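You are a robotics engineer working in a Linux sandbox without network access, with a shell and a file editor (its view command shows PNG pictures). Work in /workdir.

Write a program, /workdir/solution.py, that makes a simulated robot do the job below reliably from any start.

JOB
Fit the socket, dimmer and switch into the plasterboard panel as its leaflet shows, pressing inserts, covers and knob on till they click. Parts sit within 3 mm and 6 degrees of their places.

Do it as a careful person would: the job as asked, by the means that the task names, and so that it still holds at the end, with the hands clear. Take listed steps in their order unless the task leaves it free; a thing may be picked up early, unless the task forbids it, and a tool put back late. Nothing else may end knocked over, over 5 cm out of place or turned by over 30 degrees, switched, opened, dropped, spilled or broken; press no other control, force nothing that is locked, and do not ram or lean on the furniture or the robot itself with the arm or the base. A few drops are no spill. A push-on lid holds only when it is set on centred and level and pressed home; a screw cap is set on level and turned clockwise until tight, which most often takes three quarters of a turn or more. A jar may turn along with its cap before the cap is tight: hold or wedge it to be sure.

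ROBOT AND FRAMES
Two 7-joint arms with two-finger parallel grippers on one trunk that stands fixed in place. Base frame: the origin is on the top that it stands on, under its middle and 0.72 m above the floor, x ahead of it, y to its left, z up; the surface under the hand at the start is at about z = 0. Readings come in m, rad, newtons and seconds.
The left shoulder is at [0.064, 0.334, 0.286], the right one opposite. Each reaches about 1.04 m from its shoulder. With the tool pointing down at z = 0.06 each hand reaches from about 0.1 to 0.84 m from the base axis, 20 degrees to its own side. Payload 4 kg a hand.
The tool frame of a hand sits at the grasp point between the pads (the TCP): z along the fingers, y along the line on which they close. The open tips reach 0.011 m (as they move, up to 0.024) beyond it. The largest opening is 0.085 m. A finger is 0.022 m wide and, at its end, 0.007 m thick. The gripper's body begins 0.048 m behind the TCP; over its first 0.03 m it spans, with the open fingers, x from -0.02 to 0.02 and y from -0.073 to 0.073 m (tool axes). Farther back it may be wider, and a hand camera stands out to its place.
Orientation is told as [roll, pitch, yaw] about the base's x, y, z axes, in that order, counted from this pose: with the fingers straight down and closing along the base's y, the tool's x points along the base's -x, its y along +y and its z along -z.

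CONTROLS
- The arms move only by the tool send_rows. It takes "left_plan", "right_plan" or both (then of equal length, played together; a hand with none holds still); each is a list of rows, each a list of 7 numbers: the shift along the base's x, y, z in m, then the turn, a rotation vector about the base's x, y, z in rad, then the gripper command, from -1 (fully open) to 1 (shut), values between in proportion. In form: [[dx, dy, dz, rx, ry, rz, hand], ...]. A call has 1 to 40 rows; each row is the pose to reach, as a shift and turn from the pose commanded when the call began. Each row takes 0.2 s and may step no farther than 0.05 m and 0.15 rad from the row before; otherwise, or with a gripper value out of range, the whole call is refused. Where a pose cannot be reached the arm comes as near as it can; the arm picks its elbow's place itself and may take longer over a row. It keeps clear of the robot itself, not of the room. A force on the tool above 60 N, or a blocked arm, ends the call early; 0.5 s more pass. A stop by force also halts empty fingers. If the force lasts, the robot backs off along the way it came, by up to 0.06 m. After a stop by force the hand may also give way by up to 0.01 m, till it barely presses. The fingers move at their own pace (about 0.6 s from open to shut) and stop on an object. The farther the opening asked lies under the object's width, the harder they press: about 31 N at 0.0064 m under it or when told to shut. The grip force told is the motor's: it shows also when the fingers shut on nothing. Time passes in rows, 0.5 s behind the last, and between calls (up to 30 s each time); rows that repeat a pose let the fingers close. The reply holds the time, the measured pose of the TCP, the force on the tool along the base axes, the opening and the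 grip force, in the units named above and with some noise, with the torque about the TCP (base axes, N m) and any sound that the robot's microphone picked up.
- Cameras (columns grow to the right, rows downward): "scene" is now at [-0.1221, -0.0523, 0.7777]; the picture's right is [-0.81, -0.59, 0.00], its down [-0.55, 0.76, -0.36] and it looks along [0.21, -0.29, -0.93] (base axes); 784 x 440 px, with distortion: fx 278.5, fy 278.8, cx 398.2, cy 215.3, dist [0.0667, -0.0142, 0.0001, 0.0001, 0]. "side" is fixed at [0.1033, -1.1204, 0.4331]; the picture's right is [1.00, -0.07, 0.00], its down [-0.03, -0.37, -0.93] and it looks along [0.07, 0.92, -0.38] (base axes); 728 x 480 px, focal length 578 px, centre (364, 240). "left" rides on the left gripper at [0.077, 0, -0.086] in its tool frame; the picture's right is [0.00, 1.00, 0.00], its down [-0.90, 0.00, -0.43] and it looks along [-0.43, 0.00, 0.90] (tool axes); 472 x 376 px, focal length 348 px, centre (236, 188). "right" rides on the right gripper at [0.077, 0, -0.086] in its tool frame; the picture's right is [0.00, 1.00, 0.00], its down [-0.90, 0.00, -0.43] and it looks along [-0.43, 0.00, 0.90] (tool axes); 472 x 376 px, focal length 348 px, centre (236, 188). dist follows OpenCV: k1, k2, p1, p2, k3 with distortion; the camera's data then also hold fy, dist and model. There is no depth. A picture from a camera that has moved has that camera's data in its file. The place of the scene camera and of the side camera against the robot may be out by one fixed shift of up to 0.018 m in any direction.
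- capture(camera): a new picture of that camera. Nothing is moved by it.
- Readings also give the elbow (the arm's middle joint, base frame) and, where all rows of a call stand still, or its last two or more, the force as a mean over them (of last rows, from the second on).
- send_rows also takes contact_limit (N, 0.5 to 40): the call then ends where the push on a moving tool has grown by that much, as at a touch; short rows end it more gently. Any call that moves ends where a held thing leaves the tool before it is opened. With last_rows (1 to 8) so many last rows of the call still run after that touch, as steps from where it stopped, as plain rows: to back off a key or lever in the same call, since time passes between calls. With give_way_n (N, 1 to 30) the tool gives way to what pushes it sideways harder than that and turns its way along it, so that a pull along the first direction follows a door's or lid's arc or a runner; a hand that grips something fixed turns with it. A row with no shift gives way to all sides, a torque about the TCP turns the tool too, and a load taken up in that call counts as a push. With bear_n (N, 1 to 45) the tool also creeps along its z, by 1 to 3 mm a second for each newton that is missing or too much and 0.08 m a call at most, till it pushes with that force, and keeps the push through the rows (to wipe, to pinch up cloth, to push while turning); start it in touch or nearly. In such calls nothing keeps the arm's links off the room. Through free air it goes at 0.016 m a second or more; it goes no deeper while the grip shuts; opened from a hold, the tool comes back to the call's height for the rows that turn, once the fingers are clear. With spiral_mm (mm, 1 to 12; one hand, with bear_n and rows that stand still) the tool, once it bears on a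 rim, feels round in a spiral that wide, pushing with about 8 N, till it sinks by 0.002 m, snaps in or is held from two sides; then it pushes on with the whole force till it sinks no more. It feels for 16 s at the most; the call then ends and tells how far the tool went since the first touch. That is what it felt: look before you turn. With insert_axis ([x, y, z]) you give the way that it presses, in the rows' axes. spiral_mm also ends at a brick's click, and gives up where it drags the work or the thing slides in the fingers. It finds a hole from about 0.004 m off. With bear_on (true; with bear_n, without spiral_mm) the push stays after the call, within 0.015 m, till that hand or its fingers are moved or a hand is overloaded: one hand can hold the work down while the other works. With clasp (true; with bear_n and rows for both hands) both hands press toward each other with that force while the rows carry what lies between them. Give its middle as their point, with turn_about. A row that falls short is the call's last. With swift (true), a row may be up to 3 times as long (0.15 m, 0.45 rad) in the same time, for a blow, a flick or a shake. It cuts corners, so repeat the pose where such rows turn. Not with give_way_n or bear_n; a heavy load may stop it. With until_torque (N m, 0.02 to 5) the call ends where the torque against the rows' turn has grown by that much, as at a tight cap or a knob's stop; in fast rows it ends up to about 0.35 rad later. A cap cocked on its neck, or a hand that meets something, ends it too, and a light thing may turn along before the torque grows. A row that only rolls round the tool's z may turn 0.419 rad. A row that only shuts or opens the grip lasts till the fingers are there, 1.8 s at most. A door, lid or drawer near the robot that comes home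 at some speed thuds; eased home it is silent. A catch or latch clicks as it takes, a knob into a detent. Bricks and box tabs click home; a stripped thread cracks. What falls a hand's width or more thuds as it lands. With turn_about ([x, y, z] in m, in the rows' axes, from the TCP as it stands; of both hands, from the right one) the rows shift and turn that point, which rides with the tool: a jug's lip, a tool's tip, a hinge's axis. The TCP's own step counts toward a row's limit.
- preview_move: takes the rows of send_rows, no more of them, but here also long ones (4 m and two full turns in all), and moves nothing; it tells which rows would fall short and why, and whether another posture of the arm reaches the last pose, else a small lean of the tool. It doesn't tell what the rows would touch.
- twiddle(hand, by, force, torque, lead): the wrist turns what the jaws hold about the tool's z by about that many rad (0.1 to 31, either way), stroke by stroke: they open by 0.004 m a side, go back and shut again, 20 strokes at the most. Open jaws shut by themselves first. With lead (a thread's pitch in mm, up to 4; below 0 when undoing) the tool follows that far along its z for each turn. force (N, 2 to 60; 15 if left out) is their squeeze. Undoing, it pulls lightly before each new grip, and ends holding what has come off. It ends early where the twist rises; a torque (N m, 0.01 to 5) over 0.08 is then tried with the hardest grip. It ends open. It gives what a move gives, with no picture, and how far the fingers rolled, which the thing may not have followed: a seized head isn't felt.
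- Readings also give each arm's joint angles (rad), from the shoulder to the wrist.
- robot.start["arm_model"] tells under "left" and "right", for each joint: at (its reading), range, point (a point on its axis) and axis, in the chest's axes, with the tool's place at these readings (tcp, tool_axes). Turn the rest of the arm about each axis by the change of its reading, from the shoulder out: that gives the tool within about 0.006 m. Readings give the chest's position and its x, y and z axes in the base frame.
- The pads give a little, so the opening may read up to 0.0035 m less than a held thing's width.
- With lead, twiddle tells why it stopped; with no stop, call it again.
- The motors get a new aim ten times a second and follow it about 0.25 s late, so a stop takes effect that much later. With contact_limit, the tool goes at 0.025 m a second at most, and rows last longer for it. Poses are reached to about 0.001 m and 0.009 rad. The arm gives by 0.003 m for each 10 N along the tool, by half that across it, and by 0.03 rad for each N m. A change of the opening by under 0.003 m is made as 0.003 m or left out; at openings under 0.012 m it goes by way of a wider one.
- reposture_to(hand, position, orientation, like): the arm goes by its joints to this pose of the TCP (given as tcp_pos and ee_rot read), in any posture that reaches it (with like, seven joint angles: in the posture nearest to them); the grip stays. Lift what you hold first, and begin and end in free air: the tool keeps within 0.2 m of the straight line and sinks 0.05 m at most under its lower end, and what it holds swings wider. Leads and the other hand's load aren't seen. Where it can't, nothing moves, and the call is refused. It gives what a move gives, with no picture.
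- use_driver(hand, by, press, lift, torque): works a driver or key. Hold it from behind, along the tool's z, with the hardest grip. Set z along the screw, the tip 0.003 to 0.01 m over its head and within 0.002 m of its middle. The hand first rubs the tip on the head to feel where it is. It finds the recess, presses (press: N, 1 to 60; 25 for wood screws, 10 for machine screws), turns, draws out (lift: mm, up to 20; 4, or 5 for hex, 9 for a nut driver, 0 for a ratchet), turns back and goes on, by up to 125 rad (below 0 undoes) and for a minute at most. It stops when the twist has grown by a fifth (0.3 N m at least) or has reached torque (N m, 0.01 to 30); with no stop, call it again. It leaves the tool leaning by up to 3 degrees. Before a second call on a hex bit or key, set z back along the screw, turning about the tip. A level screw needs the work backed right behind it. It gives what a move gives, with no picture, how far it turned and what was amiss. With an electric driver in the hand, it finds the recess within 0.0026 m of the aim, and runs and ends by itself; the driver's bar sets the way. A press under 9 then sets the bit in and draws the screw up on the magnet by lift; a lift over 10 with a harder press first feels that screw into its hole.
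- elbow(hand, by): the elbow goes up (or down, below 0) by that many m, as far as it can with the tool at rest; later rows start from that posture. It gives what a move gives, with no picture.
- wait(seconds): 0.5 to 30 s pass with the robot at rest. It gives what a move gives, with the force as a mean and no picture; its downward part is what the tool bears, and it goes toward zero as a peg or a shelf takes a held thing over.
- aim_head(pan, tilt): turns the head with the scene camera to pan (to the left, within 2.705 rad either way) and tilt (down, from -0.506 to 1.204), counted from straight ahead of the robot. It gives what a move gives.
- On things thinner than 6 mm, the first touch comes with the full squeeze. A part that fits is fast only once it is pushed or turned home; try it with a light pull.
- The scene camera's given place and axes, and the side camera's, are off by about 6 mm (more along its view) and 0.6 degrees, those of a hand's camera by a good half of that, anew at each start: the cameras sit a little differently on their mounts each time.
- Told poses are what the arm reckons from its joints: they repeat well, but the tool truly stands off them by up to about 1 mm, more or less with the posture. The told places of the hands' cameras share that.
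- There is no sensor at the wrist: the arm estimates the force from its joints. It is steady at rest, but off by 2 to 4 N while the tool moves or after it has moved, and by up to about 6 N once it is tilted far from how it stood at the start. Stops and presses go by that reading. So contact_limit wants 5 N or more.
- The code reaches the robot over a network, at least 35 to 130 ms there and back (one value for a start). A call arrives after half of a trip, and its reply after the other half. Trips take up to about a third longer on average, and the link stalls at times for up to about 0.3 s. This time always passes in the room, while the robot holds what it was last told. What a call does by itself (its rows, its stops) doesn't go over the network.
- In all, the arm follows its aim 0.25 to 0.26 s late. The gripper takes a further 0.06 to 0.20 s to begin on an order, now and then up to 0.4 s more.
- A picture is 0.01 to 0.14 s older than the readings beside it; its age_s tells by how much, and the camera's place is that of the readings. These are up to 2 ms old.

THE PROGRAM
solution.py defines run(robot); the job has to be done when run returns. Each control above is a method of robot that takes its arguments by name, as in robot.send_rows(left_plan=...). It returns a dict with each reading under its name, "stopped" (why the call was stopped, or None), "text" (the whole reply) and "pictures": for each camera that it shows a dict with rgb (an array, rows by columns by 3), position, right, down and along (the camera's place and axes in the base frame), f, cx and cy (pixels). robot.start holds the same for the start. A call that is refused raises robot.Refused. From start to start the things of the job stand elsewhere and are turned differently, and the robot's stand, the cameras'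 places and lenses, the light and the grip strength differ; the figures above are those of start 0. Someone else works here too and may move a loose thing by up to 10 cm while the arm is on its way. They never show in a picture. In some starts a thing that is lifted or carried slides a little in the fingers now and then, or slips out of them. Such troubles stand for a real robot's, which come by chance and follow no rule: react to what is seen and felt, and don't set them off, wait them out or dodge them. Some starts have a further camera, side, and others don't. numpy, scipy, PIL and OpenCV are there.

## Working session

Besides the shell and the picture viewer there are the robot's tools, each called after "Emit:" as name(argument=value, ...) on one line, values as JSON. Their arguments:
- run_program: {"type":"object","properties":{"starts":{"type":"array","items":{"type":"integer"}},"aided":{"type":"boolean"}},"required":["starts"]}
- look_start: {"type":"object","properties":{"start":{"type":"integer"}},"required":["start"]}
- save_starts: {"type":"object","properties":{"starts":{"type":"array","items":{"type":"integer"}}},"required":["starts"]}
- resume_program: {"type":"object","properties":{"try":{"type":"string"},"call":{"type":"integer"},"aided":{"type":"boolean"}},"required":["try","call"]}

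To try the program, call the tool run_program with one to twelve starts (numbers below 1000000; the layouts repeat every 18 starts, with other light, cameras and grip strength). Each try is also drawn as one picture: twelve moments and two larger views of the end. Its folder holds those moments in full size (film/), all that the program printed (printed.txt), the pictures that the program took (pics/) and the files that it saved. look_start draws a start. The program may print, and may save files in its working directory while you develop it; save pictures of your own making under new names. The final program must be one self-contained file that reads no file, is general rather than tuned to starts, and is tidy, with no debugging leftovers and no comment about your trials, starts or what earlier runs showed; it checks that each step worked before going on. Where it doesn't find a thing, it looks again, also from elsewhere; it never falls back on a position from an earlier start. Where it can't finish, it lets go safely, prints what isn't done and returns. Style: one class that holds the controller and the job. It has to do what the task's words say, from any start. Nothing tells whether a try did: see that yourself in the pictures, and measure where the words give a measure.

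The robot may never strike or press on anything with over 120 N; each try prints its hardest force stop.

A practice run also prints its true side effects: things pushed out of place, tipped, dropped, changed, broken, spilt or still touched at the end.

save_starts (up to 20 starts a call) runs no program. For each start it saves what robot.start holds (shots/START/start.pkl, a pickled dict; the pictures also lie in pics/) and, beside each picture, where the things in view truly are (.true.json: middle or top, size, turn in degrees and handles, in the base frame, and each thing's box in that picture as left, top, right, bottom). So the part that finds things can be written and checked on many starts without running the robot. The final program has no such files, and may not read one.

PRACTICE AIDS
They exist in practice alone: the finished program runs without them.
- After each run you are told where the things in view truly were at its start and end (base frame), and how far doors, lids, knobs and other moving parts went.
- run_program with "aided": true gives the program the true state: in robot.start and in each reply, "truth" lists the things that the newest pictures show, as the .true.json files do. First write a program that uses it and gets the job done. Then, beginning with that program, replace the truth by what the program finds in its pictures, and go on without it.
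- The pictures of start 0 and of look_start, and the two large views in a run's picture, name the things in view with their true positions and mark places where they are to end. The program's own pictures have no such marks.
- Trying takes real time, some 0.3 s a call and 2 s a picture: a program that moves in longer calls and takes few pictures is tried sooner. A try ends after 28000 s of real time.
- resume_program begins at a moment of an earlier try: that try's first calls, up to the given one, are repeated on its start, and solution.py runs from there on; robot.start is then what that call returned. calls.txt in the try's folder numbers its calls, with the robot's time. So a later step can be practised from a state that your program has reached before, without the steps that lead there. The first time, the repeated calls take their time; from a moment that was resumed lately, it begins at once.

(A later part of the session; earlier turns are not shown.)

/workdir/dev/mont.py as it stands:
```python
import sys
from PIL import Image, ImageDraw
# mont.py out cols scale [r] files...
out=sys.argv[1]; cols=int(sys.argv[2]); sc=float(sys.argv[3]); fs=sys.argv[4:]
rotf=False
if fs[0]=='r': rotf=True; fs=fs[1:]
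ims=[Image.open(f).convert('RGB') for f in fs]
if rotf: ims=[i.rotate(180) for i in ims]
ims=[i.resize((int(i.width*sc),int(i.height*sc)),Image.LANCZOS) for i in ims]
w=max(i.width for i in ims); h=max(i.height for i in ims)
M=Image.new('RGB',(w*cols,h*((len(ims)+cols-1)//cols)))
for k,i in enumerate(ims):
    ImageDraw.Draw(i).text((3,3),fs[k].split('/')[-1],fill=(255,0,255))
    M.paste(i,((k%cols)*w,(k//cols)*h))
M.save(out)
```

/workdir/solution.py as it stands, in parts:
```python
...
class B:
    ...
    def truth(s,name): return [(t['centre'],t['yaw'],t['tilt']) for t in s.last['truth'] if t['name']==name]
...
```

View /tmp/m.png

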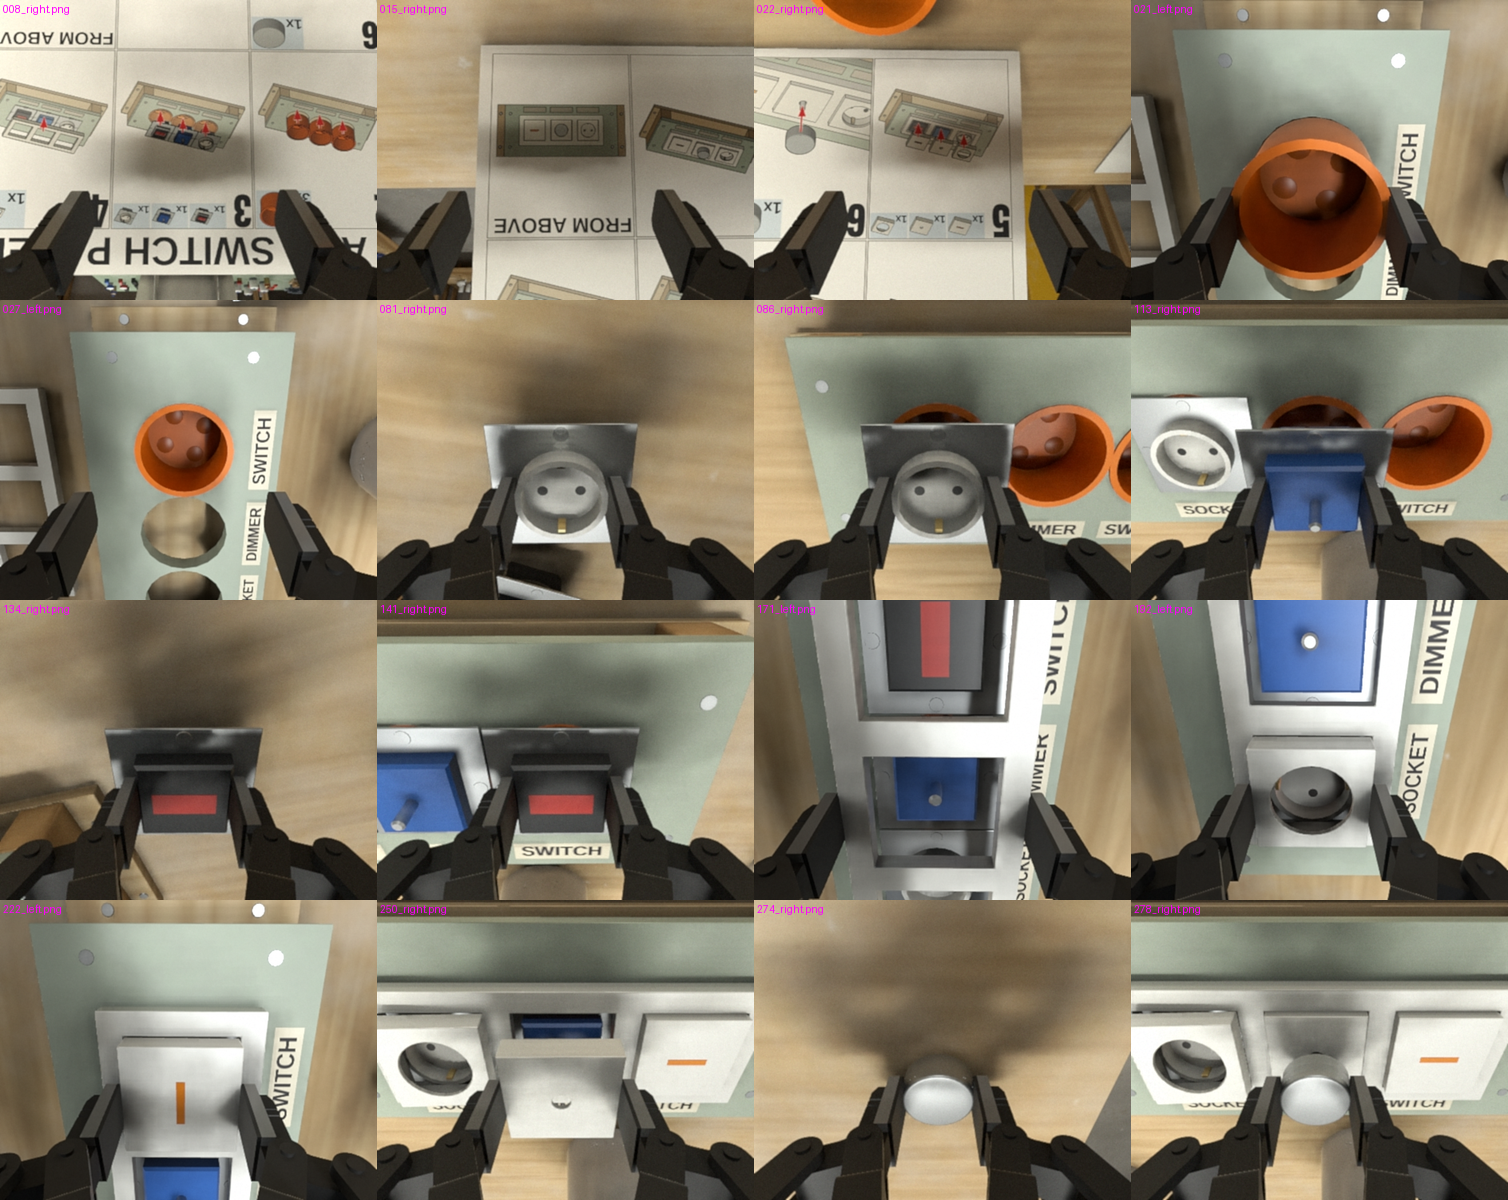

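```bash
cd /workdir; cat > dev/collect.py <<'EOF'
import itertools, pickle
from types import SimpleNamespace
import cv2, numpy as np
from scipy.spatial.transform import Rotation
np.set_printoptions(precision=4,suppress=True,linewidth=200)
DOWN=np.diag([-1.,1.,-1.]); WRIST=0.3096
def wrap(a,period=2*np.pi): return (a+period/2)%period-period/2
def tool_axes(yaw,lean): return Rotation.from_euler('yz',[lean,yaw]).as_matrix()@DOWN
def tip(w): return 0.0105+np.sqrt(0.0571**2-(0.0376-(0.085-w)/2)**2)-0.043
class F:
    def __init__(s,robot):
        s.robot=robot; s.state=dict(robot.start); s.grip={'left':-1.,'right':-1.}
        s.aim={h:s.pose(h) for h in s.grip}
        s.shoulder={h:np.array([*robot.start['arm_model'][h]['point'][0][:2],robot.start['chest position'][2]]) for h in s.grip}
        s.log=[]; s.truth={}
        s.note(robot.start)
    def note(s,r):
        for t in r.get('truth',[]): s.truth[(t['name'],tuple(np.round(t['centre'],2)))]=t
    def pose(s,h): return np.array(s.state[h+'_tcp_pos']),Rotation.from_euler('xyz',s.state[h+'_ee_rot']).as_matrix()@DOWN
    def polar(s,h,p,R):
        w=p-WRIST*R[:,2]-s.shoulder[h]; az=np.arctan2(w[1],w[0])
        yaw=np.arctan2(-R[0,1],R[1,1])
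        return np.array([np.hypot(w[0],w[1]),az,p[2],wrap(yaw-az-np.pi),np.arcsin(R[2,0])])
    def unpolar(s,h,q):
        R=tool_axes(q[3]+q[1]+np.pi,q[4]); p=s.shoulder[h]+q[0]*np.array([np.cos(q[1]),np.sin(q[1]),0])+WRIST*R[:,2]; p[2]=q[2]
        return p,R
    def reach(s,h,p,R):
        q=s.polar(h,p,R); d=np.linalg.norm(p-WRIST*R[:,2]-s.shoulder[h])
        return 0.255<d<0.71 and q[0]>0.15 and abs(q[3])<2.6 and abs(q[1])<2.2
    def follow(s,h,poses,**kw):
        for i in range(0,len(poses),40):
            p0,R0=s.aim[h]; ch=poses[i:i+40]
            rows=[[*map(float,p-p0),*map(float,Rotation.from_matrix(R@R0.T).as_rotvec()),s.grip[h]] for p,R in ch]
            r=s.robot.send_rows(**{h+'_plan':rows},**kw); s.state.update(r); s.aim[h]=ch[-1]
            e=np.linalg.norm(s.pose(h)[0]-ch[-1][0])
            if r['stopped'] or (e>0.003 and i+40>=len(poses)): print('STOP',r['stopped'],e,s.polar(h,*ch[-1]),s.state[h+'_joint angles']); s.aim[h]=s.pose(h)
    def leg(s,h,a,b):
        for n in itertools.count(1):
            t=np.arange(n+1)/n; t=0.5*t+0.5*t*t*(3-2*t)
            P=[s.unpolar(h,a+(b-a)*k) for k in t]
            if all(np.linalg.norm(u[0]-v[0])<0.045 and np.trace(u[1]@v[1].T)>1+2*np.cos(0.14) for u,v in zip(P,P[1:])): return P[1:]
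    def travel(s,h,p,R,z):
        a=s.polar(h,*s.aim[h]); b=s.polar(h,p,R); z=max(z,a[2],b[2]); a2=a.copy(); b2=b.copy(); a2[2]=b2[2]=z
        P=[]
        for u,v in((a,a2),(a2,b2),(b2,b)):
            if np.abs(u-v).max()>1e-4: P+=s.leg(h,u,v)
        s.follow(h,P+P[-1:])
    def cap(s,c,tag):
        r=s.robot.capture(camera=c); s.state.update(r); s.note(r); p=r['pictures'][c]
        s.log.append(dict(cam=c,tag=tag,pic=p,pose=s.pose(c) if c in s.grip else None,w=s.state.get(c+'_opening')))
        return p
    def view_pose(s,h,T,D,yaw,lean):
        R=tool_axes(yaw,lean); d=R@np.array([-0.33,0,0.944])
        return T-D*d-R@np.array([0.077,0,-0.086]),R
def proj(p,X):
    R=np.array([p['right'],p['down'],p['along']]).T; q=(X-np.array(p['position']))@R; x=q[...,0]/q[...,2]; y=q[...,1]/q[...,2]
    if 'dist' in p:
        k1,k2,p1,p2,k3=p['dist']; r=x*x+y*y; g=1+r*(k1+r*(k2+r*k3)); x,y=x*g,y*g
    return np.stack([p['f']*x+p['cx']-.5,p.get('fy',p['f'])*y+p['cy']-.5],-1)
def run(robot):
    b=F(robot); h='right'
    for c,p in robot.start['pictures'].items(): b.log.append(dict(cam=c,tag='start',pic=p,pose=b.pose(c) if c in b.grip else None,w=0.085))
    b.travel('left',*b.unpolar('left',np.array([0.28,0.6,0.35,0,0])),0.35)
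    b.travel('right',*b.unpolar('right',np.array([0.28,-0.6,0.35,0,0])),0.35)
    p=b.cap('scene','scene')
    X=np.stack([*np.meshgrid(np.arange(0.05,0.6,0.004),np.arange(-0.5,0.3,0.004)),np.full((200,138),0.056)],-1)
    m=proj(p,X).astype(np.float32); I=cv2.remap(p['rgb'],m[...,0],m[...,1],cv2.INTER_LINEAR).astype(float)+1
    L=np.log(I); g=L[...,1]-0.7*L[...,0]-0.3*L[...,2]; g=(g-np.median(g)>0.06)&(I.mean(2)>70)
    k=cv2.blur(g.astype(np.float32),(60,60)); i=np.unravel_index(k.argmax(),k.shape); near=g&(np.linalg.norm(X-X[i],axis=2)<0.2); C=X[near].mean(0)
    print('panel',C)
    def best(T,D,leans,al=None):
        c=[]; q0=b.polar(h,*b.aim[h])
        for yaw in np.arange(24)*np.pi/12:
            for lean in leans:
                P=b.view_pose(h,T,D,yaw,lean); q=b.polar(h,*P)
                if b.reach(h,*P): c.append((abs(q[3]-(q0[3] if al is None else al))*(0.3 if al is None else 1)+abs(lean-leans[0])*2,len(c),P))
        return min(c)[2] if c else None
    for a in np.arange(6)*np.pi/3-2.1:
        T=np.array([C[0]+0.25*np.cos(a),C[1]+0.25*np.sin(a),0])
        P=best(T,0.42,(0.3,0.15,0,0.45))
        if P is None: print('no view',T); continue
        b.travel(h,*P,0.3); b.cap(h,'ring')
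    for al,D,lean in((2.2,0.36,0),(0.8,0.27,0.35),(-0.8,0.36,0.35),(-2.2,0.27,0)):
        P=best(C,D,(lean,0.17,0.35-lean),al)
        if P is None: print('no cal',al); continue
        b.travel(h,*P,0.2); b.cap(h,'cal')
    job=[t for t in b.truth.values() if any(k in t['name'] for k in('box','insert','cover','rocker','knob','frame'))]
    job.sort(key=lambda t:np.arctan2(t['centre'][1]+0.33,t['centre'][0]-0.06))
    rng=np.random.default_rng(int(C[0]*1e6))
    for t in job:
        c=[]
        for k in range(4):
            for lean in(0,-0.2,0.2,-0.4,0.4):
                R=tool_axes(np.radians(t['yaw'])+k*np.pi/2,lean); p=np.array([*t['centre'][:2],max(t['foot_top_z'][1]+0.06,0.11)+0.02])
                cam=p+R@[0.08,0,-0.09]
                if b.reach(h,p,R) and cam[2]>0.18: c.append((abs(lean)+0.3*rng.random(),len(c),(p,R)))
        if not c: print('no hover',t['name']); continue
        b.travel(h,*min(c)[2],0.18); b.cap(h,t['name'])
    pickle.dump((b.log,list(b.truth.values())),open('log.pkl','wb'))
EOF
cp dev/collect.py solution.py
```

```text
(no output)
```

Emit:
run_program(starts=[8,17], aided=true)

```text
start 8: the program ran to its end; ended at 86 s after 43 calls; force stops 0; side effects: none; picture: runs/014_start8/film.png
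truly, at the start (base frame, m): wall box middle [0.128, -0.122, 0.024], turned -89.0 degrees; wall box middle [0.335, -0.038, 0.024], turned -105.0 degrees; wall box middle [0.485, -0.095, 0.024], turned -90.0 degrees; triple frame middle [0.44, -0.271, 0.006], turned -126.0 degrees; socket insert middle [0.439, -0.564, 0.02], turned -83.0 degrees; dimmer insert middle [0.088, -0.439, 0.028], turned -72.0 degrees; switch insert middle [0.329, -0.493, 0.02], turned -111.0 degrees; socket cover middle [0.33, 0.066, 0.007], turned -120.0 degrees; dimmer cover middle [0.119, -0.633, 0.007], turned -70.0 degrees; switch rocker middle [0.241, -0.031, 0.007], turned -91.0 degrees; dimmer knob middle [0.359, -0.583, 0.008], turned -120.0 degrees; worn stator middle [0.34, 0.155, 0.05], turned -90.0 degrees; panel leaflet middle [0.658, -0.312, 0.133], turned -91.0 degrees; wing nut middle [0.43, 0.17, 0.012], turned -120.0 degrees; new stator middle [0.24, 0.16, 0.05], turned -90.0 degrees
truly, at the end (base frame, m): wall box middle [0.128, -0.122, 0.024], turned -89.0 degrees; wall box middle [0.335, -0.038, 0.024], turned -105.0 degrees; wall box middle [0.485, -0.095, 0.024], turned -90.0 degrees; triple frame middle [0.44, -0.271, 0.006], turned -126.0 degrees; socket insert middle [0.439, -0.564, 0.02], turned -83.0 degrees; dimmer insert middle [0.088, -0.439, 0.028], turned -72.0 degrees; switch insert middle [0.329, -0.493, 0.02], turned -111.0 degrees; socket cover middle [0.33, 0.066, 0.007], turned -120.0 degrees; dimmer cover middle [0.119, -0.633, 0.007], turned -70.0 degrees; switch rocker middle [0.241, -0.031, 0.007], turned -91.0 degrees; dimmer knob middle [0.359, -0.583, 0.008], turned -120.0 degrees; new stator middle [0.24, 0.16, 0.05], turned -90.0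 degrees; scrap tray middle [0.275, 0.545, 0.018], turned -90.0 degrees; worn stator middle [0.34, 0.155, 0.05], turned -90.0 degrees; outlet flange middle [0.405, 0.375, 0.027], turned -87.0 degrees; wing nut middle [0.43, 0.17, 0.012], turned -120.0 degrees
panel [ 0.2523 -0.2853  0.056 ]
no view [ 0.0023 -0.2839  0.    ]

start 17: the program ran to its end; ended at 100 s after 45 calls; force stops 0; side effects: none; picture: runs/014_start17/film.png
truly, at the start (base frame, m): wall box middle [0.503, 0.241, 0.024], turned -166.0 degrees; wall box middle [0.605, 0.054, 0.024], turned -169.0 degrees; wall box middle [0.604, -0.13, 0.024], turned 152.0 degrees; triple frame middle [0.428, -0.035, 0.006], turned -173.0 degrees; socket insert middle [0.102, -0.089, 0.02], turned -179.0 degrees; dimmer insert middle [0.251, 0.238, 0.028], turned -177.0 degrees; switch insert middle [0.177, 0.027, 0.02], turned -175.0 degrees; socket cover middle [0.614, 0.148, 0.007], turned 175.0 degrees; dimmer cover middle [0.119, 0.2, 0.007], turned -169.0 degrees; switch rocker middle [0.719, -0.04, 0.007], turned 164.0 degrees; dimmer knob middle [0.1, 0.095, 0.008], turned 176.0 degrees; new stator middle [0.81, 0.11, 0.05], turned -180.0 degrees
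truly, at the end (base frame, m): wall box middle [0.503, 0.241, 0.024], turned -166.0 degrees; wall box middle [0.605, 0.054, 0.024], turned -169.0 degrees; wall box middle [0.604, -0.13, 0.024], turned 152.0 degrees; triple frame middle [0.428, -0.035, 0.006], turned -173.0 degrees; socket insert middle [0.102, -0.089, 0.02], turned -179.0 degrees; dimmer insert middle [0.251, 0.238, 0.028], turned -177.0 degrees; switch insert middle [0.177, 0.027, 0.02], turned -175.0 degrees; socket cover middle [0.614, 0.148, 0.007], turned 175.0 degrees; dimmer cover middle [0.119, 0.2, 0.007], turned -169.0 degrees; switch rocker middle [0.719, -0.04, 0.007], turned 164.0 degrees; dimmer knob middle [0.1, 0.095, 0.008], turned 176.0 degrees
panel [0.3588 0.0861 0.056 ]
```

```bash
cd /workdir; python dev/mont.py /tmp/m.png 6 0.62 $(ls runs/014_start8/pics/*.png | grep -v 000_)
```

```text
(no output)
```

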